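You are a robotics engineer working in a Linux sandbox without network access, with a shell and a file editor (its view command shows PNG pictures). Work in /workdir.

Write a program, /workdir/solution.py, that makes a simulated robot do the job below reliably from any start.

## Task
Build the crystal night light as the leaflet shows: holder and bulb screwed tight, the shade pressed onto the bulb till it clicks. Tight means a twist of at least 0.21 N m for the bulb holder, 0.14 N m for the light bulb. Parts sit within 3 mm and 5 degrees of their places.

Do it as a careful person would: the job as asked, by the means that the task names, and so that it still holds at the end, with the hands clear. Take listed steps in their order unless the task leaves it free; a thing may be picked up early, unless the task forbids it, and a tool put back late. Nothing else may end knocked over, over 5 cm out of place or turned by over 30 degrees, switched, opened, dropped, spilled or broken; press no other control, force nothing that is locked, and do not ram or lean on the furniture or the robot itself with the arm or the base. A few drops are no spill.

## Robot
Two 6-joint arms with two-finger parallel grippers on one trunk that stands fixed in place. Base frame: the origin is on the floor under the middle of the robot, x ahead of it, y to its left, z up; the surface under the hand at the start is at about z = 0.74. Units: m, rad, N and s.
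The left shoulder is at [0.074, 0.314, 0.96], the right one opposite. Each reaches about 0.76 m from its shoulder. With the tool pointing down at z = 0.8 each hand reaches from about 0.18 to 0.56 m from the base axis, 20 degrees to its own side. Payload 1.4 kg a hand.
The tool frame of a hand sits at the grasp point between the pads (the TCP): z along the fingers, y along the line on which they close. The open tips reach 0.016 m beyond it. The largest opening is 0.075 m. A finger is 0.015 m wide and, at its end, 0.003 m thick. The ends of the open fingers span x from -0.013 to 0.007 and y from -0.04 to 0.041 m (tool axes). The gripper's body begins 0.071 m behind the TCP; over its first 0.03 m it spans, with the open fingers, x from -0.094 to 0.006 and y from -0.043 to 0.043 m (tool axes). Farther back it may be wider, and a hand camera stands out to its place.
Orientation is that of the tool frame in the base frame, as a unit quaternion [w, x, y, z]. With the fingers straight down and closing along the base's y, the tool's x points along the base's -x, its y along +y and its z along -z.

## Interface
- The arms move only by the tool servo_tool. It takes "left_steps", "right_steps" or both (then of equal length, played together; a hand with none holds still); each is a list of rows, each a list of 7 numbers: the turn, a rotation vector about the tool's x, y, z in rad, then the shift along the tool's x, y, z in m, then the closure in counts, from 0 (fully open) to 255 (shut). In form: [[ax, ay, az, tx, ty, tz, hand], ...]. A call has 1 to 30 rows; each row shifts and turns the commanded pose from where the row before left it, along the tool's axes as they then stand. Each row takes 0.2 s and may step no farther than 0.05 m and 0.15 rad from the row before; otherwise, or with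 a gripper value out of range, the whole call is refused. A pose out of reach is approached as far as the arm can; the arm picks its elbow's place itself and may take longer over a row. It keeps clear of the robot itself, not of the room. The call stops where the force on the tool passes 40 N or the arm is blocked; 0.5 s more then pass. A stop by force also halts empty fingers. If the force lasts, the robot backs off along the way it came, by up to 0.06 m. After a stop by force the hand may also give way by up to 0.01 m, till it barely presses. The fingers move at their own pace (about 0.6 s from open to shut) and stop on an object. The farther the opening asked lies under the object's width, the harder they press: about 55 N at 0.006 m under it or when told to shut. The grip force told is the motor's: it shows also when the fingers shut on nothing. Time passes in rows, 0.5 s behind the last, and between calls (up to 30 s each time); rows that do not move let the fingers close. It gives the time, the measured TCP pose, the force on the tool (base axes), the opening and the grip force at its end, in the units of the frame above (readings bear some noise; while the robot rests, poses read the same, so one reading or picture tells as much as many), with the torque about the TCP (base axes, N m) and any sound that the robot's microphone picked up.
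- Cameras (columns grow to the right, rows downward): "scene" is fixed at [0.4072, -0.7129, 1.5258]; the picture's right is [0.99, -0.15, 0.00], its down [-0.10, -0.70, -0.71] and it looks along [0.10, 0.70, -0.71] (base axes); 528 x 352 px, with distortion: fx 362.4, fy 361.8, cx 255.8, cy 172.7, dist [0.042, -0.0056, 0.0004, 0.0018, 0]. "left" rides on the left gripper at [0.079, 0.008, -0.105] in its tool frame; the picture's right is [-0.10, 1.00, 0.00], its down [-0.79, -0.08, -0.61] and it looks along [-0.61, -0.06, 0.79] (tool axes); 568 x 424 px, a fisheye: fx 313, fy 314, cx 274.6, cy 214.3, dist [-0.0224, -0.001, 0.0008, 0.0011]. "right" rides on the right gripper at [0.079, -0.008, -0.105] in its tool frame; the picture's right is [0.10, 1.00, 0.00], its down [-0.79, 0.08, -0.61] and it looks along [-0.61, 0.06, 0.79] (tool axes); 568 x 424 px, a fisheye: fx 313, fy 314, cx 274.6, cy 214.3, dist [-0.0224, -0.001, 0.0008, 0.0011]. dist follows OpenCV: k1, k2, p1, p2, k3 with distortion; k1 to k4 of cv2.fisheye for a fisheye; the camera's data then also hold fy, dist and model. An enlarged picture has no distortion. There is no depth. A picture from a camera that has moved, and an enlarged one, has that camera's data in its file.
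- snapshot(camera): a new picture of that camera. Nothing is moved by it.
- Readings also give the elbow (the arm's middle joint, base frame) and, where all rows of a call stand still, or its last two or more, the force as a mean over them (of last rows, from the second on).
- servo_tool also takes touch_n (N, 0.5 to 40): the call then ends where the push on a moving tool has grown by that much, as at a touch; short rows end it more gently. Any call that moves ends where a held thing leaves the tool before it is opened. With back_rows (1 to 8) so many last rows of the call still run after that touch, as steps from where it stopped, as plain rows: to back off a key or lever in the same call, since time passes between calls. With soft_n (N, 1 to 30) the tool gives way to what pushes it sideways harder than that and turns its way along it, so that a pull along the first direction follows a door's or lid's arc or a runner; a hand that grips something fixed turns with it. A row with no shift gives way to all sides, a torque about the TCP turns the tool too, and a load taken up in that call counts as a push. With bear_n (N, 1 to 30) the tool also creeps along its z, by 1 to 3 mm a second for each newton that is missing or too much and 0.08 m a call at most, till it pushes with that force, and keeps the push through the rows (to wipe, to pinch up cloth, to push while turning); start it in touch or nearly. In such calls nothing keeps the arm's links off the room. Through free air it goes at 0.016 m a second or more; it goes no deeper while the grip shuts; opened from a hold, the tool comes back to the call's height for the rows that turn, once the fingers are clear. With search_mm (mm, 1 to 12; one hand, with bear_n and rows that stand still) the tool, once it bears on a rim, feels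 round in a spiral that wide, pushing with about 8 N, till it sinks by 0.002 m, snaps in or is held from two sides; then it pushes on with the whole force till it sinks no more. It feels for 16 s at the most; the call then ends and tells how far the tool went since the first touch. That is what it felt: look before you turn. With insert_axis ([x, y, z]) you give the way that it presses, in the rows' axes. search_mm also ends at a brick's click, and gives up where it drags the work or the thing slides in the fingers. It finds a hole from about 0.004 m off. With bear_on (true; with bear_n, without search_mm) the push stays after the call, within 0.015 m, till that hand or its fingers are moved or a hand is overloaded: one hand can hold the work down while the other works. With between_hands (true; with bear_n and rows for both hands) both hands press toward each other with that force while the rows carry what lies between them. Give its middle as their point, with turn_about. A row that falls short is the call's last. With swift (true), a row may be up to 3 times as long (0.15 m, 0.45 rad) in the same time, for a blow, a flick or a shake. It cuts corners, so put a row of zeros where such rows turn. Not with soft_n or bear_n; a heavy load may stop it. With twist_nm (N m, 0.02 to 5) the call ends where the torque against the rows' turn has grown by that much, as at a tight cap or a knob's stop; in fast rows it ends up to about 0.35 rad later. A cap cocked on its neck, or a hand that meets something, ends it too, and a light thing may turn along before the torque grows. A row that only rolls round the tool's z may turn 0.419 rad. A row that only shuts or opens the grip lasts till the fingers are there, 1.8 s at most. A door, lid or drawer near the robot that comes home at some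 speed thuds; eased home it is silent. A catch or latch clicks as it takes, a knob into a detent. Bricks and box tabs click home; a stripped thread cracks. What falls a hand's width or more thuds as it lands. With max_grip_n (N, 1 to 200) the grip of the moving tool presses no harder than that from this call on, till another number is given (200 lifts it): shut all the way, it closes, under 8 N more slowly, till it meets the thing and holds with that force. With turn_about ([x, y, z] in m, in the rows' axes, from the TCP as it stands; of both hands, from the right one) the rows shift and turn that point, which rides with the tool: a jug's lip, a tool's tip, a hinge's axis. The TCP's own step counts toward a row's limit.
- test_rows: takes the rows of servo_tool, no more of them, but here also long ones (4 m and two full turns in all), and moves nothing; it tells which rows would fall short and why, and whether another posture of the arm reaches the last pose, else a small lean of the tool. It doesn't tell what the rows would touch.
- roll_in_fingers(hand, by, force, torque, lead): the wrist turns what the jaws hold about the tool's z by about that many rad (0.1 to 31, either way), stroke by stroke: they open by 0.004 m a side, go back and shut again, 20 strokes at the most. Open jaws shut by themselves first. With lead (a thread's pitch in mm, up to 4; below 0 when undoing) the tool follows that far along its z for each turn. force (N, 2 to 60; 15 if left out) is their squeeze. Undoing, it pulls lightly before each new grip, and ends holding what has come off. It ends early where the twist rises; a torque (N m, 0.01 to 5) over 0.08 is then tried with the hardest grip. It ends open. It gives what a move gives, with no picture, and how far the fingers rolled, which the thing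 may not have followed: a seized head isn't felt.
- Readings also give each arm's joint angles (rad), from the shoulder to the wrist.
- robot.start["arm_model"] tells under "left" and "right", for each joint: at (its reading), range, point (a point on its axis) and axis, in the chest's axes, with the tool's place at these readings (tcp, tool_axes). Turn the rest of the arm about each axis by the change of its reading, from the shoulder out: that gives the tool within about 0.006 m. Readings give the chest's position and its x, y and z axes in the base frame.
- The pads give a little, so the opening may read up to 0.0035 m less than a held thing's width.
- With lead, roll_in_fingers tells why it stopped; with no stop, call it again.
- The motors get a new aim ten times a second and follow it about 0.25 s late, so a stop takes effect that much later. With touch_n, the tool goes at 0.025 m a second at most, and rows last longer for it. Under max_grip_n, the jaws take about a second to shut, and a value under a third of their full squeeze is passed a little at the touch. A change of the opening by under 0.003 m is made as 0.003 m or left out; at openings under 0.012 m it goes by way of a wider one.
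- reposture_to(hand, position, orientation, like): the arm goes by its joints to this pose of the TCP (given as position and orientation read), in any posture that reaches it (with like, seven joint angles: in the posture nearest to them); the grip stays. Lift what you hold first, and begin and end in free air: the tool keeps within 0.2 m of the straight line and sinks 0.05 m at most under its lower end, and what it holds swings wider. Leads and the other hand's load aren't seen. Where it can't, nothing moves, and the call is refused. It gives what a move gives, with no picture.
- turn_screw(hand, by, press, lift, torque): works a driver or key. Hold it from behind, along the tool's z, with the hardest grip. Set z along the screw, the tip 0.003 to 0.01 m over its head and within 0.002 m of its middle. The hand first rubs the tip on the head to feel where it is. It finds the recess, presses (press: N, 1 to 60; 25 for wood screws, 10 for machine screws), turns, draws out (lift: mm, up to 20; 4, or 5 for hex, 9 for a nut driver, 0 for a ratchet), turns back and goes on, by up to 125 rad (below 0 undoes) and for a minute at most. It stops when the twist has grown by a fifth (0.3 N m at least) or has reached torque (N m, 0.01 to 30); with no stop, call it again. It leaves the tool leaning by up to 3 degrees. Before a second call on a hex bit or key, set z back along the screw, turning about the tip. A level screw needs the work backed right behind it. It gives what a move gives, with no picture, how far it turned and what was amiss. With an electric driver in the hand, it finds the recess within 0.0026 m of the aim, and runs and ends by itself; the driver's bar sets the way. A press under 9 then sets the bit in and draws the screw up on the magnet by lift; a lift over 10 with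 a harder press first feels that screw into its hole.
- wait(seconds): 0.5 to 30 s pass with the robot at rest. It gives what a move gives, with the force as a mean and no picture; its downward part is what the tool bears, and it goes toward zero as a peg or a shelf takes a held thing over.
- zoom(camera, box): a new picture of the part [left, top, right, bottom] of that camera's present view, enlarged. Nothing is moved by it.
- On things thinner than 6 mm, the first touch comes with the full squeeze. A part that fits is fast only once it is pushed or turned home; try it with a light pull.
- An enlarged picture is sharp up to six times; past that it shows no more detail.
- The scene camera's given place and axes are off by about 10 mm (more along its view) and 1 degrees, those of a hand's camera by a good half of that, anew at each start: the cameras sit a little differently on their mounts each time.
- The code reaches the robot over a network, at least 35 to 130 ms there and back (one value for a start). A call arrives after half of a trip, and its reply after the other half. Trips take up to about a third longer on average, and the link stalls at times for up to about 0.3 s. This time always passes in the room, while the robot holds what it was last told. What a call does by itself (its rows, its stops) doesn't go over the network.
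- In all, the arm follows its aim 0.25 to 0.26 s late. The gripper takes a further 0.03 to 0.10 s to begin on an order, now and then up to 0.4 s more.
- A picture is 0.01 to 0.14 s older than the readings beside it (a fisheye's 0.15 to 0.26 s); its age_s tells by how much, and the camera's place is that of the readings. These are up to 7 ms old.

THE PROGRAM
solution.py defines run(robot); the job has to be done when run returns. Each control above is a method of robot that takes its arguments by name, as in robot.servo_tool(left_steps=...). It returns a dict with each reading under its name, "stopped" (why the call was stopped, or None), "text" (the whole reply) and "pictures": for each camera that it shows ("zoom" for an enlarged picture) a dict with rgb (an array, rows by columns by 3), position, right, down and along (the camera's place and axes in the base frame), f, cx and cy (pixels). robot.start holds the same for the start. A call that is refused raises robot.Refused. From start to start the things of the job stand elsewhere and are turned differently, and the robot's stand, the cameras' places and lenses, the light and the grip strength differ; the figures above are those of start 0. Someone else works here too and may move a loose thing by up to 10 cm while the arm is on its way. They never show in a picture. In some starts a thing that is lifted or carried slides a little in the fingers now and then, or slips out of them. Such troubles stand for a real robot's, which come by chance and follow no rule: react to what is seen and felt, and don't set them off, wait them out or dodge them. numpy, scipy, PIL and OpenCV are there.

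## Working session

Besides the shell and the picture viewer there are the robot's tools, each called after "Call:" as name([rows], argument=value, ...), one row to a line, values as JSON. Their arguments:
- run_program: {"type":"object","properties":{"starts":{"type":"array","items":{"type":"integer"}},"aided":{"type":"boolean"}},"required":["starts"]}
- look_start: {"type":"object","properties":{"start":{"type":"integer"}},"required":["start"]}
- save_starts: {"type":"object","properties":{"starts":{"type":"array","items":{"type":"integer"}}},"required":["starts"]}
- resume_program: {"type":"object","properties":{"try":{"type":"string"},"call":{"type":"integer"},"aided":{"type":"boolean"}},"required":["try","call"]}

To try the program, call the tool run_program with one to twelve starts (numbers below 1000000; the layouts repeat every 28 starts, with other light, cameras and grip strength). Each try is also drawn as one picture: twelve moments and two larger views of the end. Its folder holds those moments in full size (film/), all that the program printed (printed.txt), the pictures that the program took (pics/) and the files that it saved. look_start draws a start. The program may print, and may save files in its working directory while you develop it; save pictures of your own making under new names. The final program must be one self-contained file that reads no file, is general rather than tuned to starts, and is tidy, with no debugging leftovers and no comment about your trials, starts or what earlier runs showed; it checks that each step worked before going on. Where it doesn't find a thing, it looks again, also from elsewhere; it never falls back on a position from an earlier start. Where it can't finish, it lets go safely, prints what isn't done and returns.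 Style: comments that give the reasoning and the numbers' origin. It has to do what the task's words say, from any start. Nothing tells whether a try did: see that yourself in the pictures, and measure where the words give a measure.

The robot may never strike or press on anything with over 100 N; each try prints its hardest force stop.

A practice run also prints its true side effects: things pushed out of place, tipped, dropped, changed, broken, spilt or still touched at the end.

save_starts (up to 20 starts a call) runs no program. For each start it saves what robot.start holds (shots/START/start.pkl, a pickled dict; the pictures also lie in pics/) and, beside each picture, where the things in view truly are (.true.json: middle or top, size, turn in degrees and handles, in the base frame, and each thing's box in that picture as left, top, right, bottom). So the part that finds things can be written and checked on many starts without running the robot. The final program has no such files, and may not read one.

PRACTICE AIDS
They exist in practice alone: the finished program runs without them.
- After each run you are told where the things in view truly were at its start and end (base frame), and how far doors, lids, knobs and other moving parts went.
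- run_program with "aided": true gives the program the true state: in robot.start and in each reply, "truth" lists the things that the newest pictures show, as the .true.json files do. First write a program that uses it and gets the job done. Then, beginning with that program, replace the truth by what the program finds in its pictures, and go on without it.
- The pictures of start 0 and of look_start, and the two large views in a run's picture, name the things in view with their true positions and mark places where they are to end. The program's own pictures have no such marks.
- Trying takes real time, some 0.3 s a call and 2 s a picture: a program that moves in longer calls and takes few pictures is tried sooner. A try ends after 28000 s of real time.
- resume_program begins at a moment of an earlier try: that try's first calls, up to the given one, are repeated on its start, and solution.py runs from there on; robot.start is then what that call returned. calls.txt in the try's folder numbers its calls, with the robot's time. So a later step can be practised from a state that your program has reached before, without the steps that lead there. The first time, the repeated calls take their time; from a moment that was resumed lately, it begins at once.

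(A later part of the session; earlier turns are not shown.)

```bash
cd /workdir && cat src/d_kin.py src/e_room.py src/x2.py src/e0.py
```

```text
# ----------------------------------------------------------------------------------------------
# Kinematics.  The figures are the left arm's model from robot.start["arm_model"], turned back to
# zero readings; the right arm is its mirror image.
# ----------------------------------------------------------------------------------------------
JOINT_POINTS = np.array([[0.06, 0.3, 0.9191], [0.08, 0.3, 0.96], [0.08, 0.3, 1.224],
                         [0.02, 0.3, 1.469], [-0.0195, 0.3, 1.543], [0.02, 0.2648, 1.543]])
JOINT_AXES = np.array([[0, 0, -1.0], [0, 1, 0], [0, 1, 0], [0, 1, 0], [-1, 0, 0], [0, 1, 0]])
TCP_AT_ZERO = np.array([0.064, 0.1338, 1.543])
TOOL_AT_ZERO = np.array([[1.0, 0, 0], [0, 0, -1], [0, 1, 0]])
JOINT_LOW = np.array([-2.583, -1.536, 0.035, -1.536, 0.035, -2.059])
JOINT_HIGH = np.array([3.019, 2.059, 3.054, 1.536, 3.107, 2.059])
MIRROR = {"left": np.array([1.0, 1, 1]), "right": np.array([1.0, -1, 1])}
SKEW = np.array([np.cross(np.eye(3), a) for a in JOINT_AXES])


def forward(q, side):
    """TCP, tool axes and joint points for one set of joint angles or for many."""
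    q = np.asarray(q, float)
    rot = np.broadcast_to(np.eye(3), q.shape[:-1] + (3, 3))
    shift = np.zeros(q.shape[:-1] + (3,))
    points = []
    for i, (at, k) in enumerate(zip(JOINT_POINTS, SKEW)):
        points.append(rot @ at + shift)
        t = q[..., i, None, None]
        rot = rot @ (np.eye(3) + np.sin(t) * k + (1 - np.cos(t)) * (k @ k))
        shift = points[-1] - rot @ at
    m = MIRROR[side]
    return (rot @ TCP_AT_ZERO + shift) * m, rot @ TOOL_AT_ZERO * np.outer(m, m), np.stack(points, -2) * m


def inverse(p, rot, side):
    """Joint angles with the elbow up, for one pose or for many; NaN beyond the arm's length."""
    m = MIRROR[side]
    p, rot = np.asarray(p) * m, rot * np.outer(m, m)
    wrist = p - 0.044 * rot[..., 0] - 0.1662 * rot[..., 2] - [0.06, 0.3, 0.96]
    base = np.arctan2(wrist[..., 1], wrist[..., 0])
    c, s = np.cos(base)[..., None], np.sin(base)[..., None]
    out, side_way, up = c * rot[..., 0, :] + s * rot[..., 1, :], c * rot[..., 1, :] - s * rot[..., 0, :], rot[..., 2, :]
    bend = np.arctan2(out[..., 2], up[..., 2]) % (2 * np.pi)
    x = np.hypot(wrist[..., 0], wrist[..., 1]) - 0.074 * np.sin(bend) - 0.02
    z = wrist[..., 2] - 0.074 * np.cos(bend)
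    upper, fore = 0.264, np.hypot(0.06, 0.245)
    cos_elbow = (x * x + z * z - upper ** 2 - fore ** 2) / (2 * upper * fore)
    elbow = np.where(np.abs(cos_elbow) < 0.96, np.arccos(np.clip(cos_elbow, -1, 1)), np.nan)
    q2 = np.arctan2(x, z) - np.arctan2(fore * np.sin(elbow), upper + fore * cos_elbow)
    q3 = elbow + np.arctan2(0.06, 0.245)
    level = np.cos(bend)[..., None] * out - np.sin(bend)[..., None] * up
    return np.stack([-base, q2, q3, bend - q2 - q3, np.arccos(np.clip(-side_way[..., 2], -1, 1)),
                     np.arctan2(level[..., 1], level[..., 0])], -1)


def jacobian(q, side):
    """How the TCP shifts and the tool turns with each joint."""
    p, rot, _ = forward(q, side)
    ps, rots, _ = forward(q + 1e-5 * np.eye(6), side)
    return np.c_[ps - p, rotvec(rots @ rot.T)].T / 1e-5


def joint_room(q):
    """Distance to the nearest joint stop (rad); negative where a pose is out of reach."""
    return np.nan_to_num(np.minimum(q - JOINT_LOW, JOINT_HIGH - q).min(-1), nan=-1.0)


def attitude(yaw, lean):
    """Tool axes: the fingers lean from straight down toward the heading yaw, the camera under them."""
    return turn(UP * yaw) @ np.diag([-1.0, 1, -1]) @ turn([0, -lean, 0])


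def friction_lag(q):
    """How far each joint trails its command (rad).  The lag grows with the weight on the joint."""
    tcp, rot, points = forward(q, "left")
    out = np.stack([np.cos(q[..., 0]), -np.sin(q[..., 0]), 0 * q[..., 0]], -1)
    hand = tcp - rot @ [0.044, 0, 0.1]
    shoulder = np.abs(np.sum((0.5 * hand + 0.5 * points[..., 2, :] - points[..., 1, :]) * out, -1))
    wrist = np.abs(np.sum((hand - points[..., 3, :]) * out, -1))
    one = np.ones_like(wrist)
    return np.stack([0.008 * one, 0.005 + 0.06 * shoulder, 0.016 * one, 0.010 + 0.16 * wrist,
                     0.013 * one, 0.012 * one], -1)


# Measured with the hand's camera against small steps of each joint (rad): half the play between
# a reading and its link, and how far a joint that breaks loose may miss its aim.
PLAY = np.array([3.2, 1.2, 1.0, 1.2, 1.5, 1.0]) * 1e-3
JUMP = np.array([1.2, 3, 4, 4, 4, 2]) * 1e-3
# A joint pulls toward its command like a spring (N m/rad); one that trails by 0.24 rad counts as blocked.
STIFFNESS = np.array([80.0, 80, 80, 10, 10, 10])
MOST_LEAD = 0.225


# ----------------------------------------------------------------------------------------------
# Calibration.  The readings come from the motors, so each arm is modelled with an offset at each
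# joint, a shift of its base and an error in its camera's mount (15 numbers).  They are fitted to
# everything the camera has seen: things that stand still, the table's level and the fingertips.
# ----------------------------------------------------------------------------------------------
class Mark:
    """Stands for a thing as long as it stays in one place, whose height is known within doubt (m)."""

    def __init__(self, height, doubt):
        self.height, self.doubt = height, doubt


class Calibration:
    # Expected sizes of the errors, from the robot's description: 2 to 6 degrees and some
    # millimetres at the fingertips; 6 mm and 0.6 degrees at the camera.
    SPREAD = np.r_[np.array([1.0, 2, 2, 3.5, 3, 3]) * DEG, [0.008] * 3, [0.007] * 3, [0.7 * DEG] * 3]
    MIDDLE = np.array([0, 0.1, 1.9, 1.14, 1.57, 0])

    def __init__(self, side, mount_place, mount_axes):
        self.side, self.mount_place, self.mount_axes = side, mount_place, mount_axes
        self.set(np.zeros(15))
        self.sightings, self.plumbs, self.tips = [], [], []

    def set(self, x):
        self.x = x
        self.shift = x[6:9] + forward(self.MIDDLE, self.side)[0] - forward(self.MIDDLE + x[:6], self.side)[0]
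        self.eye, self.axes = self.mount_place + x[9:12], turn(x[12:]) @ self.mount_axes

    def tool(self, q):
        p, rot, _ = forward(q + self.x[:6], self.side)
        return p + self.shift, rot

    def joints(self, p, rot):
        return inverse(p - self.shift, rot, self.side) - self.x[:6]

    def camera(self, q):
        p, rot = self.tool(q)
        return p + rot @ self.eye, rot @ self.axes

    def readings(self, picture):
        """The joint readings behind a picture; its camera pose has more digits than they do."""
        rot = nearest_rotation(np.c_[picture["right"], picture["down"], picture["along"]]) @ self.mount_axes.T
        return inverse(picture["position"] - rot @ self.mount_place, rot, self.side)

    def note(self, view, fit, mark):
        """Files a sighting of a thing that stands at the same place as long as it has this mark."""
        spread = np.linalg.inv(fit.info + np.diag([0.02 ** -2] * 3 + [0.1 ** -2] * 3))[:3, :3]
        d = fit.centre - view.eye
        # The joints' play leaves about 0.6 mm; an edge may lie 0.8 px off, which tells on the distance.
        far = 0.005 + 0.8 / (fit.shape.radius * view.scale(fit.centre))
        spread = spread + 0.0006 ** 2 * np.eye(3) + far ** 2 * np.outer(d, d)
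        root = np.linalg.cholesky(np.linalg.inv(view.axes.T @ spread @ view.axes)).T
        self.sightings.append((view.q, view.axes.T @ d, root, mark))
        if fit.shape is FOOT:
            # The foot stands plumb, which tells how the camera is tilted.
            spread = np.linalg.inv(fit.info + np.diag([0.02 ** -2] * 3 + [0.1 ** -2] * 3))[3:, 3:]
            t = np.cross(np.eye(3), fit.axis) @ view.axes
            root = np.linalg.cholesky(np.linalg.inv(t.T @ spread @ t + 0.006 ** 2 * np.eye(3))).T
            self.plumbs.append((view.q, view.axes.T @ fit.axis, root))

    def forget(self, mark):
        self.sightings = [row for row in self.sightings if row[3] is not mark]

    def solve(self):
        """Refits the model; gives the place of each mark."""
        def columns(rows, *shapes):
            return [np.array([row[i] for row in rows]).reshape(-1, *shape) for i, shape in enumerate(shapes)]

        marks = list(dict.fromkeys(row[3] for row in self.sightings))
        index = np.array([marks.index(row[3]) for row in self.sightings], int)
        height, doubt = columns([(m.height, m.doubt) for m in marks], (), ())
        q, seen, root = columns(self.sightings, (6,), (3,), (3, 3))
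        plumb_q, plumb, plumb_root = columns(self.plumbs, (6,), (3,), (3, 3))
        tip, tip_ray = columns(self.tips, (3,), (3,))

        def misfit(x):
            self.set(x[:15])
            eye, axes = self.camera(q)
            places = x[15:].reshape(-1, 3)
            gap = np.einsum("nij,nj->ni", root, np.einsum("nji,nj->ni", axes, places[index] - eye) - seen)
            lean = np.einsum("nij,nj->ni", plumb_root, self.camera(plumb_q)[1][:, 2] - plumb)
            fingers = (unit((tip - self.eye) @ self.axes) - tip_ray) / 0.002
            soft = np.r_[gap.ravel(), lean.ravel(), (places[:, 2] - height) / doubt]  # a misfit among these counts little
            return np.r_[soft / (1 + (soft / 2.5) ** 2) ** 0.25, fingers.ravel(), x[:15] / self.SPREAD]

        eye, axes = self.camera(q)
        guess = eye + np.einsum("nij,nj->ni", axes, seen)
        start = np.concatenate([self.x] + [np.median(guess[index == i], 0) for i in range(len(marks))])
        result = least_squares(misfit, start, x_scale=np.r_[self.SPREAD, [0.005] * 3 * len(marks)], max_nfev=40)
        self.set(result.x[:15])
        return dict(zip(marks, result.x[15:].reshape(-1, 3)))


# ----------------------------------------------------------------------------------------------
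# The room: what stands where, and how near the hand comes to it
# ----------------------------------------------------------------------------------------------
TABLE = 0.74
BOARD = 0.008  # thickness of the two parts boards

# Each shape as rounded drums (radius, bottom, top, rounding; mm), for keeping clear of it.
SOLIDS = {
    COLLAR: [(17, -6, 6, 1)], LARGE_BALL: [(23, -23, 23, 23)], BEAD: [(12, -6, 6, 1)],
    SMALL_BALL: [(18.5, -18.5, 18.5, 18.5)], DISH: [(34, -11, -5, 1), (11, -11, 11, 0)],
    SLEEVE: [(11, -19, 19, 0)], HOLDER: [(15, -19, 19, 0)], BULB: [(21, -7, 35, 21), (8, -35, 0, 2)],
    FOOT: [(52, 0, 18, 2), (25, 0, 27, 5), (5, 0, 196, 0)],
    SHADE: [(62, -47, -10, 0), (52, -10, 30, 0), (7.3, 0, 47, 1)],
}


class Thing:
    """A part in its place; score tells how well it was recognised there, and is 0 once it is lost."""

    def __init__(self, shape, centre, axis, score=1.0):
        self.shape, self.centre, self.axis = shape, np.array(centre, float), np.array(axis, float)
        self.score, self.mark = score, None

    def distance(self, points):
        rel = points - self.centre
        z = rel @ self.axis
        r = np.sqrt(np.maximum(np.sum(rel * rel, -1) - z * z, 0))
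        best = np.inf
        for radius, lo, hi, soft in np.array(SOLIDS[self.shape]) * 1e-3:
            a, b = r - radius + soft, np.abs(z - (lo + hi) / 2) - (hi - lo) / 2 + soft
            best = np.minimum(best, np.hypot(np.maximum(a, 0), np.maximum(b, 0)) + np.minimum(np.maximum(a, b), 0) - soft)
        return best


class Box:
    def __init__(self, centre, half, yaw=0.0):
        self.centre, self.half, self.axes = np.array(centre, float), np.array(half, float), turn(UP * yaw)

    def distance(self, points):
        d = np.abs((points - self.centre) @ self.axes) - self.half
        return np.linalg.norm(np.maximum(d, 0), axis=-1) + np.minimum(d.max(-1), 0)

    def outside(self, points):
        """Distance from its outline, seen from above; negative over it."""
        d = (np.abs((points - self.centre) @ self.axes) - self.half)[..., :2]
        return np.linalg.norm(np.maximum(d, 0), axis=-1) + np.minimum(d.max(-1), 0)


class Room:
    def __init__(self):
        self.things, self.boards, self.studs, self.front = {}, [], [], 0.0
        # The robot's own beam, trunk and shoulders, as far out as test_rows keeps the hand from them.
        self.walls = [Box([0, 0, 0.822], [0.171, 0.435, 0.027]), Box([0, 0, 0.7], [0.045, 0.18, 0.37]),
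                      Box([0.02, 0.3, 0.93], [0.085, 0.08, 0.045]), Box([0.02, -0.3, 0.93], [0.085, 0.08, 0.045])]

    def level(self, point):
        """Height of the surface under a point."""
        return TABLE + BOARD * any(b.outside(point) < 0 for b in self.boards)

    def rest_height(self, thing):
        """The height that a resting thing's middle must have, and how sure that is."""
        shape = thing.shape
        if shape is FOOT:
            return TABLE, 0.0005
        out = min([b.outside(thing.centre) for b in self.boards], default=1)
        if shape.radius < abs(out) and out < 0.1:
            return self.level(thing.centre) + shape.depth(thing.axis) - 0.0005, 0.0012
        return TABLE + BOARD / 2 + shape.depth(thing.axis), 0.005

    def floor_distance(self, points):
        return np.min([points[..., 2] - TABLE] + [b.distance(points) for b in self.boards], 0)

    def distance(self, points, skip=()):
        """Distance to all that stands on the table and the boards."""
        others = [t for s, t in self.things.items() if s not in skip] + self.studs + self.walls
        return np.min([np.ones(points.shape[:-1])] + [t.distance(points) for t in others], 0)


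# The hand as spheres (x, y, z, radius; mm, tool axes).  A finger's y counts from its pad.
FINGER = np.array([(4.5, 1.5, 14.5, 1.5), (-4.5, 1.5, 14.5, 1.5), (4.5, 2, 6, 2.5), (-11, 2, 6, 2.5), (4, 3, -5, 3.5),
                   (-8, 3, -5, 3.5), (-20, 3, -5, 3.5), (2, 5, -20, 6), (-15, 5, -20, 6), (-32, 5, -20, 6),
                   (0, 10, -38, 10), (-28, 10, -38, 10), (-55, 10, -38, 10), (-3, 11, -56, 13),
                   (-42, 11, -56, 13), (-78, 11, -58, 13)]) * 1e-3
BODY = np.array([(x, y, -81, 16) for x in (-79, -56, -33, -9) for y in (-30, -10, 10, 30)]
                + [(-44, 0, -118, 40), (-44, 0, -160, 40), (20, 0, -118, 10), (45, 0, -118, 10),
                   (68, 0, -115, 12), (84, 0, -111, 19)]) * 1e-3
TIPS = np.tile(np.arange(len(FINGER)) < 7, 2)  # the spheres that come near the surface in a grasp


def hand_spheres(opening):
    fingers = np.r_[FINGER, FINGER]
    fingers[:, 1] = (fingers[:, 1] + opening / 2) * np.repeat([1, -1], len(FINGER))
    return np.r_[fingers, BODY]


# ---- development harness ----
import pickle,time,traceback,io
np.set_printoptions(precision=1,suppress=True,linewidth=200)
F=open('log.txt','w');DATA=open('data.pkl','wb');MOVES=[];COUNT=[0,0]
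SH={s.name:s for s in LOOKS}
def fmt(w): return '%.4g'%w if isinstance(w,(float,np.floating)) else str(w)
class Counted:
    def __init__(s,r): s.r=r;s.start=r.start;s.Refused=r.Refused;s.last=r.start;s.seen={}
    def __getattr__(s,k):
        f=getattr(s.r,k)
        def g(**a):
            COUNT[0]+=1;r=f(**a)
            if 'time' in r: s.last=r
            if r.get('truth'): s.seen=r['truth']
            return r
        return g
class P(pickle.Pickler):
    def persistent_id(s,o): return o.name if isinstance(o,Shape) else 'robot' if isinstance(o,Counted) else 'big' if isinstance(o,np.ndarray) and o.size>50000 else None
class Dev(Job):
    first=0
    def say(s,*w): print('%.0f'%s.robot.last['time'],*map(fmt,w),file=F,flush=True)
    def truth(s,*shapes):
        T=[t for t in s.robot.seen if SH.get(t['name']) in shapes]
        if T: s.say('   TRUTH',*['%s %s t%d y%d;'%(t['name'][-6:],np.round(np.array(t['centre'])*1000).astype(int),t['tilt'],t['yaw']) for t in T])
    def show(s,v,fits,*w,quiet=False):
        n=COUNT[1];COUNT[1]+=1;quiet or s.say('#%d'%n,*[f.shape.name[-6:]+' %.2f/%.2f'%(f.score,f.shown) for f in fits[:3]],*w)
        im=np.clip(v.rgb,0,255).astype(np.uint8).copy()
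        pickle.dump((n,w[0] if w else '',cv2.imencode('.jpg',im,[1,97])[1],dict(f=v.f,c=v.c,k=v.k,eye=v.eye,axes=v.axes,q=v.q,tool=v.tool,opening=v.opening,screens=[(t.shape.name,t.centre,t.axis) for t in v.screens]),[(f.shape.name,f.centre,f.axis,f.score) for f in fits]),DATA);DATA.flush()
        for f,col in zip(fits,[(255,0,0),(0,255,0),(0,255,255),(255,0,255)]*9):
            for p in v.lines(f.shape,f.centre,f.axis,7/v.scale(f.centre))[3]:
                if np.abs(p).max()<5000: cv2.circle(im,tuple(int(x) for x in np.round(p*16)),14,col,-1,cv2.LINE_AA,4)
        cv2.putText(im,'%d %s %s'%(n,w[0] if w else '',' '.join('%.2f'%f.score for f in fits[:3])),(5,24),0,.8,(255,255,0),2,cv2.LINE_AA)
        cv2.imwrite('d%03d.jpg'%n,im[...,::-1],[1,80])
    def peek(s,arm,tag,c=None,r=.06): s.show(arm.snapshot() if c is None else arm.zoom(c,r),[],tag)
    def checkpoint(s,n):
        s.say('##### STEP',n,'call',COUNT[0],'cpu %.0f'%time.process_time())
        try:
            with open('state%s.pkl'%n,'wb') as f: P(f).dump({k:v for k,v in s.__dict__.items()})
        except Exception as e: s.say('PICKLE',e)
    def attempt(s,step,*a):
        s.skip=getattr(s,'skip',0)-1
        return None if s.skip>=0 else super().attempt(step,*a)
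    def restore(s,path,skip=0):
        robot=s.robot
        class U(pickle.Unpickler):
            def persistent_load(u,k): return robot if k=='robot' else SH.get(k)
            def find_class(u,m,k): return globals()[k] if k in globals() and 'numpy' not in m else super().find_class(m,k)
        s.__dict__.update(U(open('/workdir/runs/'+path+'.pkl','rb')).load());s.skip=skip;r=robot.start
        for a in (s.left,s.right):
            k=a.side+'_';q=a.q;a.read(robot.reposture_to(hand=a.side,position=list(r[k+'position']),orientation=list(r[k+'orientation']),like=list(r[k+'joint angles'])));a.command=np.delete(r[k+'joint angles'],2);s.say('resync',(a.q-q)*1000)
_send=Arm.send
def send(s,commands,rest=1,**o):
    q0,c0=s.q,s.command
    try: ok=False;ok=_send(s,commands,rest,**o)
    finally:
        MOVES.append(dict(side=s.side,t=s.reply['time'],q0=q0,c0=c0,q=s.q,c=s.command,n=len(commands),rest=rest,ok=ok,held=s.held is not None,F=s.reply[s.side+'_contact_force'],T=s.reply[s.side+'_torque']))
        if not ok and 'twist' not in str(s.reply['stopped']): print('  STOP',s.reply['stopped'] or [k+':'+str(v)[:200] for k,v in s.reply.items() if 'reach' in k],file=F,flush=True)
        if s.reply.get('heard'): print('  HEARD',s.reply['heard'],file=F,flush=True)
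    return ok
Arm.send=send
import sys as _sys,types as _types
def _register():
    _m=_types.ModuleType('devsol');_sys.modules['devsol']=_m
    for _k,_v in list(globals().items()):
        if isinstance(_v,type) and _v.__module__==__name__: _v.__module__='devsol';setattr(_m,_k,_v)
def run(robot):
    _register()
    if 'left' not in robot.start.get('pictures',{}): robot.start['pictures']={k:robot.snapshot(camera=k)['pictures'][k] for k in ('left','right')}
    j=Dev(Counted(robot))
    try: experiment(j)
    except Exception: print(traceback.format_exc()[-1800:],file=F,flush=True);print('CRASH')
    j.say('END',[s.name[-6:] for s in j.lamp],'cpu %.0f'%time.process_time())
    pickle.dump(MOVES,open('moves.pkl','wb'))
def experiment(j): j.build()
```

```bash
cd /workdir && cat src/f_arm.py src/g_eyes.py
```

```text
# ----------------------------------------------------------------------------------------------
# An arm with its gripper and camera
# ----------------------------------------------------------------------------------------------
class Trouble(Exception):
    """A step did not work; the caller may try again another way."""


class Lost(Trouble):
    """A thing is not where it was believed to be."""

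    def __init__(self, shape):
        super().__init__("the %s is not where it was" % shape.name)
        self.shape = shape


class Grip:
    """How a part is taken: where on its axis (m), how wide it is there, how hard (N), at which leans
    of the fingers against its axis it can go on the lamp, and its tilt when it lies (degrees)."""

    def __init__(self, place, width, force, leans, either_end=False, lying=0):
        self.place, self.width, self.force, self.either_end = place, width, force, either_end
        self.leans, self.lying = np.array(leans) * DEG, lying * DEG
        self.opening = min(WIDEST, width + 0.014)


WIDEST = 0.075
CLEAR_SIGHT = leaning(17 * DEG, np.pi)  # the middle of the camera's view past its fingers (tool axes)
GRIPS = {
    COLLAR: Grip(0.0, 0.034, 14, (20, 70)),
    LARGE_BALL: Grip(0.0, 0.046, 14, (20, 80), True),
    BEAD: Grip(0.001, 0.024, 12, (20, 80), True),
    SMALL_BALL: Grip(0.0, 0.037, 12, (20, 90), True),
    DISH: Grip(0.004, 0.022, 14, (20, 60)),
    SLEEVE: Grip(0.004, 0.022, 12, (20, 110), True, lying=90),
    HOLDER: Grip(0.003, 0.030, 15, (25, 100), lying=90),
    BULB: Grip(0.0142, 0.0418, 12, (25, 100), lying=72),
    SHADE: Grip(0.040, 0.0145, 30, (30, 70)),
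}


class Hold:
    """A thing in the fingers, with its centre and axis in tool axes."""

    def __init__(self, thing, centre, axis):
        self.thing, self.centre, self.axis = thing, centre, axis


def lean_of(axis):
    """Angle between a part's axis (tool axes) and the fingers, positive away from the camera."""
    return np.arctan2(-axis[..., 0], -axis[..., 2])


def hold_at(thing, lean, place, seat):
    """The hold at that lean in which the point at that place on the thing's axis lies at seat (tool axes)."""
    axis = attitude(0, lean).T @ UP
    return Hold(thing, seat - place * axis, axis)


def upright(hold, centre, yaw):
    """Tool pose with that heading that holds the part upright at centre."""
    rot = attitude(yaw, lean_of(hold.axis))
    rot = swing(rot @ hold.axis, UP) @ rot
    return centre - rot @ hold.centre, rot


def closure_for(opening):
    return int(np.clip(round(255 * (1 - opening / WIDEST)), 0, 255))


class Arm:
    def __init__(self, robot, side, room):
        self.robot, self.side, self.room = robot, side, room
        self.q, self.heard = np.delete(robot.start[side + "_joint angles"], 2), ""
        self.read(robot.start)
        self.command = self.q.copy()
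        self.closure, self.held, self.other = 0, None, None
        self.nudges = 0
        picture = robot.start["pictures"][side]
        p, rot, _ = forward(self.q, side)
        axes = nearest_rotation(np.c_[picture["right"], picture["down"], picture["along"]])
        self.cal = Calibration(side, rot.T @ (picture["position"] - p), rot.T @ axes)
        self.lens = View(picture)

    def read(self, reply):
        self.reply = reply
        reading = np.delete(reply[self.side + "_joint angles"], 2)  # the third reading is a dummy
        self.slack = np.clip(reading - self.q, -PLAY, PLAY)
        self.q = reading - self.slack
        self.opening = reply[self.side + "_gripper_width"]
        self.heard += str(reply.get("heard") or "")

    def pose(self):
        return self.cal.tool(self.q)

    def heading(self, point):
        """The direction from the arm's first joint to a point."""
        return float(np.arctan2(point[1] - 0.3 * MIRROR[self.side][1], point[0] - 0.06))

    def span(self, points):
        """Distance of points from the first joint's axis."""
        return np.hypot(points[..., 0] - 0.06, points[..., 1] - 0.3 * MIRROR[self.side][1])

    def reach(self, p, rot, room=0.04):
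        q = self.cal.joints(p, rot)
        if np.any(joint_room(q) < room):
            raise Trouble("out of reach")
        return q

    # ---- moving ----
    def send(self, commands, rest=1, pause=0, may_stop=False, **options):
        """Plays joint commands as servo rows, with still rows before and after; tells whether all ran."""
        commands = [self.command] * (1 + pause) + list(commands)
        commands += commands[-1:] * rest
        p, rot, _ = forward(commands, self.side)
        rows = [[*map(float, rotvec(rot[i].T @ rot[i + 1])), *map(float, rot[i].T @ (p[i + 1] - p[i])), self.closure]
                for i in range(len(p) - 1)]
        for i in range(0, len(rows), 30):  # a call takes 30 rows
            reply = self.robot.servo_tool(**{self.side + "_steps": rows[i:i + 30]}, **options)
            self.read(reply)
            self.other.read(reply)
            self.command = commands[min(i + 30, len(rows))]
            cut = reply["stopped"] or any("out of reach" in key for key in reply)
            if cut:
                # This sets the commands of both arms to where they stand.
                self.command, self.other.command = self.q.copy(), self.other.q.copy()
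            self.feel_load(reply["stopped"] or "")
            if reply["stopped"] and not may_stop:
                raise Trouble("the %s arm was stopped: %s" % (self.side, reply["stopped"]))
            if cut:
                return False
        return True

    def feel_load(self, stopped):
        """Raises Lost if the thing is no longer between the fingers (whose pads give 3.5 mm)."""
        if self.held and (self.opening < GRIPS[self.held.thing.shape].width - 0.006 or "left the tool" in stopped):
            thing = self.unload()
            thing.centre[2] = TABLE + thing.shape.reach
            raise Lost(thing.shape)

    def unload(self):
        """Notes that the thing in the hand stays where it is now."""
        hold, (p, rot) = self.held, self.pose()
        hold.thing.centre, hold.thing.axis, self.held = p + rot @ hold.centre, rot @ hold.axis, None
        return hold.thing

    def relax(self):
        """Takes the command back to where the arm stands, so that it no longer pushes."""
        self.send(list(np.linspace(self.command, self.q, 10)[1:]), may_stop=True)

    def follow(self, path, step=0.04, swing_step=0.14, rest=1, **options):
        """Takes the joints along a path.  Each command leads its joint by the friction's lag."""
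        at, lead, commands = self.q, self.command - self.q, [self.command]
        for q in path:
            move, lag = q - at, friction_lag(q)
            way = np.sign(move)
            sliding = (lead * way > 0.6 * lag) & (lead * way < 1.6 * lag + 0.004) & (np.abs(move) < 0.03)
            moves = np.abs(move) > 0.0015
            lead = np.where(moves & ~sliding, way * lag, lead)
            at = np.where(moves, q, at)
            commands.append(at + lead)
        fine = np.concatenate([np.linspace(a, b, 41)[1:] for a, b in zip(commands, commands[1:])])
        fine = np.r_[[self.command], fine]
        p, rot, _ = forward(fine, self.side)
        turned = np.linalg.norm(np.diff(rot, axis=0), axis=(1, 2)) / np.sqrt(2)
        rows = np.r_[0, np.cumsum(np.maximum(np.linalg.norm(np.diff(p, axis=0), axis=1) / step, turned / swing_step) + 1e-9)]
        marks = np.linspace(0, rows[-1], int(np.ceil(rows[-1])) + 1)[1:]
        return self.send(list(np.array([np.interp(marks, rows, j) for j in fine.T]).T), rest, **options)

    def straight(self, p, rot, pivot=np.zeros(3)):
        """Joint path on which the point pivot (tool axes) goes straight to its place at that pose."""
        p0, rot0 = self.pose()
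        a, b, spin = p0 + rot0 @ pivot, p + rot @ pivot, rotvec(rot @ rot0.T)
        share = np.linspace(0, 1, 2 + int(max(norm(b - a) / 0.012, norm(spin) / 0.08)))[1:]
        rots = np.array([turn(s * spin) @ rot0 for s in share])
        return self.reach(a + share[:, None] * (b - a) - rots @ pivot, rots, 0.0)

    def line(self, p, rot=None, step=0.025, pivot=np.zeros(3), **options):
        return self.follow(self.straight(p, self.pose()[1] if rot is None else rot, pivot), step, **options)

    def settle(self, p, rot, point=np.zeros(3), level=0.0008, height=0.0012, tilt=0.025, tries=8):
        """Nudges the hand till its point (tool axes) is that near its place at the pose.

        A joint that moves at all moves by jumps, so each nudge uses the joints that do least harm.
        """
        def miss(q):
            now, axes = self.cal.tool(q)
            return np.r_[(p + rot @ point - now - axes @ point) / [level, level, height], rotvec(rot @ axes.T) / tilt]

        def worst(e):
            return max(norm(e[:2]), abs(e[2]), norm(e[3:]))

        for _ in range(tries):
            e = miss(self.q)
            if worst(e) < 1:
                break
            jac = np.array([e - miss(self.q + 1e-3 * d) for d in np.eye(6)]).T / 1e-3
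            lead, lag = self.command - self.q, friction_lag(self.q)
            options = []
            for bits in range(1, 64):
                used = (bits >> np.arange(6)) % 2
                move = np.linalg.lstsq(jac * used, e, rcond=1e-6)[0] * used
                rest = e - jac @ move
                doubt = jac * used * JUMP * np.where(move * lead > 0, 1, 1.4)
                options.append((worst(rest) > 0.6, rest @ rest + np.sum(doubt ** 2), bits, move))
            move = min(options)[3]
            way = np.sign(move)
            goal = np.where(way, self.q + move + way * np.maximum(lead * way + 0.0005, 0.8 * lag), self.command)
            if not self.send(list(np.linspace(self.command, goal, 3 + int(np.abs(move).max() / 0.03))[1:])):
                break
            self.nudges += 1
        return worst(miss(self.q))

    def grip(self, opening, force=None):
        """Opens to that width or, given a force (N), shuts on what lies between the fingers."""
        self.closure = 255 if force else closure_for(opening)
        self.send([], rest=1, **({"max_grip_n": force} if force else {}))

    # ---- keeping clear ----
    def spheres(self, q, opening=None, load=True):
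        """Centres and radii of the spheres that cover the hand, its load, wrist and forearm."""
        p, rot, joints = forward(q + self.cal.x[:6], self.side)
        hand = hand_spheres(self.opening if opening is None else opening)
        if self.held and load:
            hold, shape = self.held, self.held.thing.shape
            e = np.array(across(hold.axis))
            for radius, lo, hi, soft in np.array(SOLIDS[shape]) * 1e-3:
                size = min(radius, (hi - lo) / 2)
                ring = np.r_[e, -e, (e + e[::-1] * [[1], [-1]]) * 0.707, -(e + e[::-1] * [[1], [-1]]) * 0.707]
                for z in (lo + size, hi - size):
                    hand = np.r_[hand, np.c_[hold.centre + z * hold.axis + ring * (radius - size), [size] * 8]]
        centres = p[..., None, :] + np.einsum("...ij,nj->...ni", rot, hand[:, :3])
        share = np.array([0, 0.25, 0.5, 0.75])[:, None]
        links = np.concatenate([joints[..., 4:5, :], joints[..., 3:4, :] * (1 - share) + joints[..., 2:3, :] * share], -2)
        return np.concatenate([centres, links], -2) + self.cal.shift, np.r_[hand[:, 3], [0.04] * 5]

    def clearance(self, q, opening=None, skip=(), load=True):
        centres, radii = self.spheres(q, opening, load)
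        skip = list(skip) + ([self.held.thing.shape] if self.held else [])
        d = np.minimum(self.room.floor_distance(centres), self.room.distance(centres, skip))
        theirs, sizes = self.other.spheres(self.other.q)
        big = sizes > 0.012
        d = np.minimum(d, (np.linalg.norm(centres[..., None, :] - theirs[big], axis=-1) - sizes[big] - 0.015).min(-1))
        return (d - radii).min(-1)

    def route(self, goal, margin=0.03):
        """Joint waypoints to the goal that keep the margin, but for a cone round each end."""
        ends = np.array([self.q, goal])
        spare, (places, rots) = self.clearance(ends), self.cal.tool(ends)

        def shortfall(stops):
            q = np.concatenate([np.linspace(a, b, 3 + int(np.abs(b - a).max() / 0.06)) for a, b in zip(stops, stops[1:])])
            away = np.linalg.norm(self.cal.tool(q)[0][:, None] - places, axis=2)
            return float(np.max(np.minimum(margin, (spare - 0.004 + 0.15 * away).min(1)) - self.clearance(q)))

        def raised(k):
            """The end itself, and poses over it that are in reach, leaning more where they must."""
            found = [[]]
            for height in (places[k][2] + 0.05, 0.9, 1.0, 1.08):
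                for tip in (0.0, 0.3, 0.6):
                    q = self.cal.joints(np.r_[places[k][:2], height], rots[k] @ turn([0, -tip, 0]))
                    if height > places[k][2] + 0.02 and joint_room(q) > 0.05:
                        found.append([q])
                        break
            return found

        between = [[]] + [[self.cal.joints(np.array([0.06, 0.3 * MIRROR[self.side][1], z]) + 0.33 * leaning(np.pi / 2, -b), attitude(-b, 0.7))]
                          for z in (1.02, 1.12) for b in (ends[:, 0].mean() * MIRROR[self.side][1],)]
        ways = [[self.q] + a + m + b + [goal] for a in raised(0) for b in raised(1) for m in between]
        ways.sort(key=lambda w: np.abs(np.diff(w, axis=0) * [2, 2, 2, 1, 1, 0.5]).max(1).sum() + 0.1 * len(w))
        best, least = None, np.inf
        for way in ways:
            short = shortfall(way)
            if short < least:
                best, least = way, short
            if least <= 0:
                break
        if least > 0.6 * margin:
            raise Trouble("no clear way")
        return best[1:]

    def travel(self, goal, step=0.04, rest=1):
        stops = self.route(goal)
        for q in stops:
            if not self.follow([q], step, rest=rest if q is stops[-1] else 0):
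                raise Trouble("the arm was stopped on its way")
        # The command can't be read back.  A miss that friction doesn't explain means it is elsewhere.
        miss, lag = self.q - goal, friction_lag(goal)
        self.command = self.command + miss - np.clip(miss, -lag, lag)

    def park(self):
        """Moves the hand out to the side, well over the table and clear of the other arm."""
        mirror = MIRROR[self.side]
        q = self.reach(np.array([0.25, 0.52, 1.0]) * mirror, attitude(0.8 * mirror[1], 0.5))
        if np.abs(q - self.q).max() > 0.1:
            self.travel(q)

    # ---- seeing ----
    def view(self, picture):
        q = self.cal.readings(picture) - self.slack
        view = View(picture, *self.cal.camera(q))
        view.q, view.opening = q, self.opening
        view.tool = self.cal.tool(q)
        return view

    def snapshot(self):
        return self.view(self.robot.snapshot(camera=self.side)["pictures"][self.side])

    def aim(self, points):
        """Where points lie in the camera's whole picture as the arm now stands."""
        self.lens.eye, self.lens.axes = self.cal.camera(self.q)
        return self.lens.project(points)

    def sees(self, point):
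        """Whether a point is near and in the part of the picture that the hand leaves free."""
        p, rot = self.pose()
        sight = rot.T @ (point - p) - self.cal.eye
        return norm(sight) < 0.35 and angle(sight, CLEAR_SIGHT) < 22 * DEG

    def zoom(self, centre, radius):
        """An enlarged picture of the ball of that radius round the centre."""
        u = self.aim(centre)
        half = np.clip(radius * self.lens.scale(centre), 48, 200)  # 48 px is six times enlarged
        if np.any(np.abs(u - self.lens.size / 2) > self.lens.size / 2 + half / 2):
            raise Trouble("out of the camera's view")
        u = np.clip(u, half, self.lens.size - half)
        box = [int(x) for x in np.r_[np.round(u) - int(half), np.round(u) + int(half)]]
        return self.view(self.robot.zoom(camera=self.side, box=box)["pictures"]["zoom"])


# ----------------------------------------------------------------------------------------------
# Close looks: at the fingertips, at a thing whose place is about known, at what the hand holds
# ----------------------------------------------------------------------------------------------
class Eyes:
    def __init__(self, robot):
        self.robot, self.room = robot, Room()
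        self.left, self.right = Arm(robot, "left", self.room), Arm(robot, "right", self.room)
        self.left.other, self.right.other = self.right, self.left
        self.lamp = [FOOT]  # what has been put together so far

    def say(self, *words):
        pass

    def show(self, view, fits, *words, quiet=False):
        pass

    def truth(self, *shapes):
        pass

    def shift_lamp(self, point):
        """Notes that the lamp's axis runs through that point."""
        for shape in self.lamp:
            thing = self.room.things[shape]
            thing.centre = np.r_[point[:2], thing.centre[2]]

    def find_fingertips(self, arm):
        """Tells the calibration in which directions the camera sees the ends of its own fingers."""
        found = []
        for sign in (-1, 1):
            corner = Fingertip.CORNER + [0, sign * arm.opening / 2, 0]
            p, rot = arm.pose()
            view = arm.zoom(p + rot @ (corner - [0.005, 0, 0.008]), 0.032)
            (p, rot), view.tool = view.tool, None
            fit = self.match(view, Fingertip(rot, sign), p + rot @ corner, [UP], 0.022, 1e-4)
            self.show(view, [fit], "tip", rot.T @ (fit.centre - p - rot @ corner) * 1000)
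            if fit.score < 0.8:
                return
            found.append((corner, unit(fit.centre - view.eye) @ view.axes))
        arm.cal.tips += found

    def close_up(self, arm, shape, centre, doubt):
        """An enlarged picture of a part, which knows the things that may hide some of it."""
        view, things = arm.zoom(centre, 1.1 * shape.size + doubt), dict(self.room.things)
        for hand in (arm, arm.other):
            if hand.held:
                (p, rot), held = hand.pose(), hand.held.thing.shape
                things[held] = Thing(held, p + rot @ hand.held.centre, rot @ hand.held.axis)
        sight, own = np.linspace(view.eye, centre, 30), FOOT if shape in (ROD, SHAFT) else shape
        view.screens = [t for s, t in things.items() if s is not own and t.distance(sight).min() < shape.size]
        return view

    def match(self, view, shape, centre, axes, doubt, lean=0.15):
        """The best fit of a part that lies within doubt (m) of centre with one of those axes."""
        d = centre - view.eye
        steps = int(doubt / norm(d) / 0.05 + 0.5)
        poses = [(centre + d * 0.05 * k, a) for k in sorted(range(-steps, steps + 1), key=abs) for a in axes]
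        fits = [refine(view, f, max(doubt / 2, 0.002), lean) for f in search(view, shape, poses, doubt)]
        return max(fits, key=lambda f: f.score * min(1, f.shown / 0.6), default=Fit(shape, centre, axes[0]))

    def measure(self, arm, thing, doubt=0.008, least=0.5):
        """Looks closely at a thing that stands about where it is believed to, and takes the new pose."""
        shape = thing.shape
        view = self.close_up(arm, shape, thing.centre, doubt)
        tilt_known = shape in self.lamp or shape in BALLS  # a ball's axis doesn't show from the side
        fit = self.match(view, shape, thing.centre, [thing.axis], doubt, 0.03 if tilt_known else 0.15)
        self.show(view, [fit], "measure", (fit.centre - thing.centre) * 1000, angle(fit.axis, thing.axis) / DEG)
        if fit.score < least or fit.shown < 0.35:
            raise Lost(FOOT if shape in self.lamp else shape)
        thing.centre = fit.centre
        if shape in self.lamp:
            self.shift_lamp(fit.centre)
        elif not tilt_known:
            thing.axis = fit.axis
        return fit

    def find_rod(self, arm, tip, doubt):
        """The place of the rod's tip."""
        view = self.close_up(arm, ROD, tip - 0.014 * UP, doubt)
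        fit = self.match(view, ROD, tip, [UP], doubt, 0.02)
        # The long shaft fits at any height, so try several for the tip.
        starts = [Fit(ROD, np.r_[fit.centre[:2], tip[2] + dz], UP) for dz in (-0.003, -0.0015, 0, 0.0015, 0.003)]
        fit = max([fit] + [refine(view, f, 0.003, 0.02) for f in starts], key=lambda f: f.score)
        self.show(view, [fit], "rod", (fit.centre - tip) * 1000, fit.axis[:2] / DEG)
        if fit.score < 0.65:
            raise Lost(FOOT)
        self.shift_lamp(fit.centre)
        return fit.centre

    def check_hold(self, arm, doubt=0.005):
        """Measures how the part sits in the fingers; gives how far it has shifted there."""
        hold, (p, rot) = arm.held, arm.pose()
        shape = hold.thing.shape
        view = arm.zoom(p + rot @ hold.centre, 1.1 * shape.reach + doubt)
        p, rot = view.tool

        def look(swings, wide):
            return self.match(view, shape, p + rot @ hold.centre, [rot @ turn([0, a, 0]) @ hold.axis for a in swings], wide)

        fit = look((0, -0.15, 0.15), doubt)
        if fit.score < 0.6:  # it may have slid, or swung about the line between the pads
            wide = look(np.arange(-4, 5) * 0.15, 0.012)
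            fit = wide if wide.score > fit.score + 0.08 else fit
        centre, axis = rot.T @ (fit.centre - p), rot.T @ fit.axis
        self.show(view, [fit], "hold", (centre - hold.centre) * 1000, angle(axis, hold.axis) / DEG, centre * 1000, lean_of(axis) / DEG, axis[1] / DEG)
        if fit.score < 0.4:
            raise Trouble("the %s is not seen in the fingers" % shape.name)
        shift, hold.centre, hold.axis = norm(centre - hold.centre), centre, axis
        return shift
```

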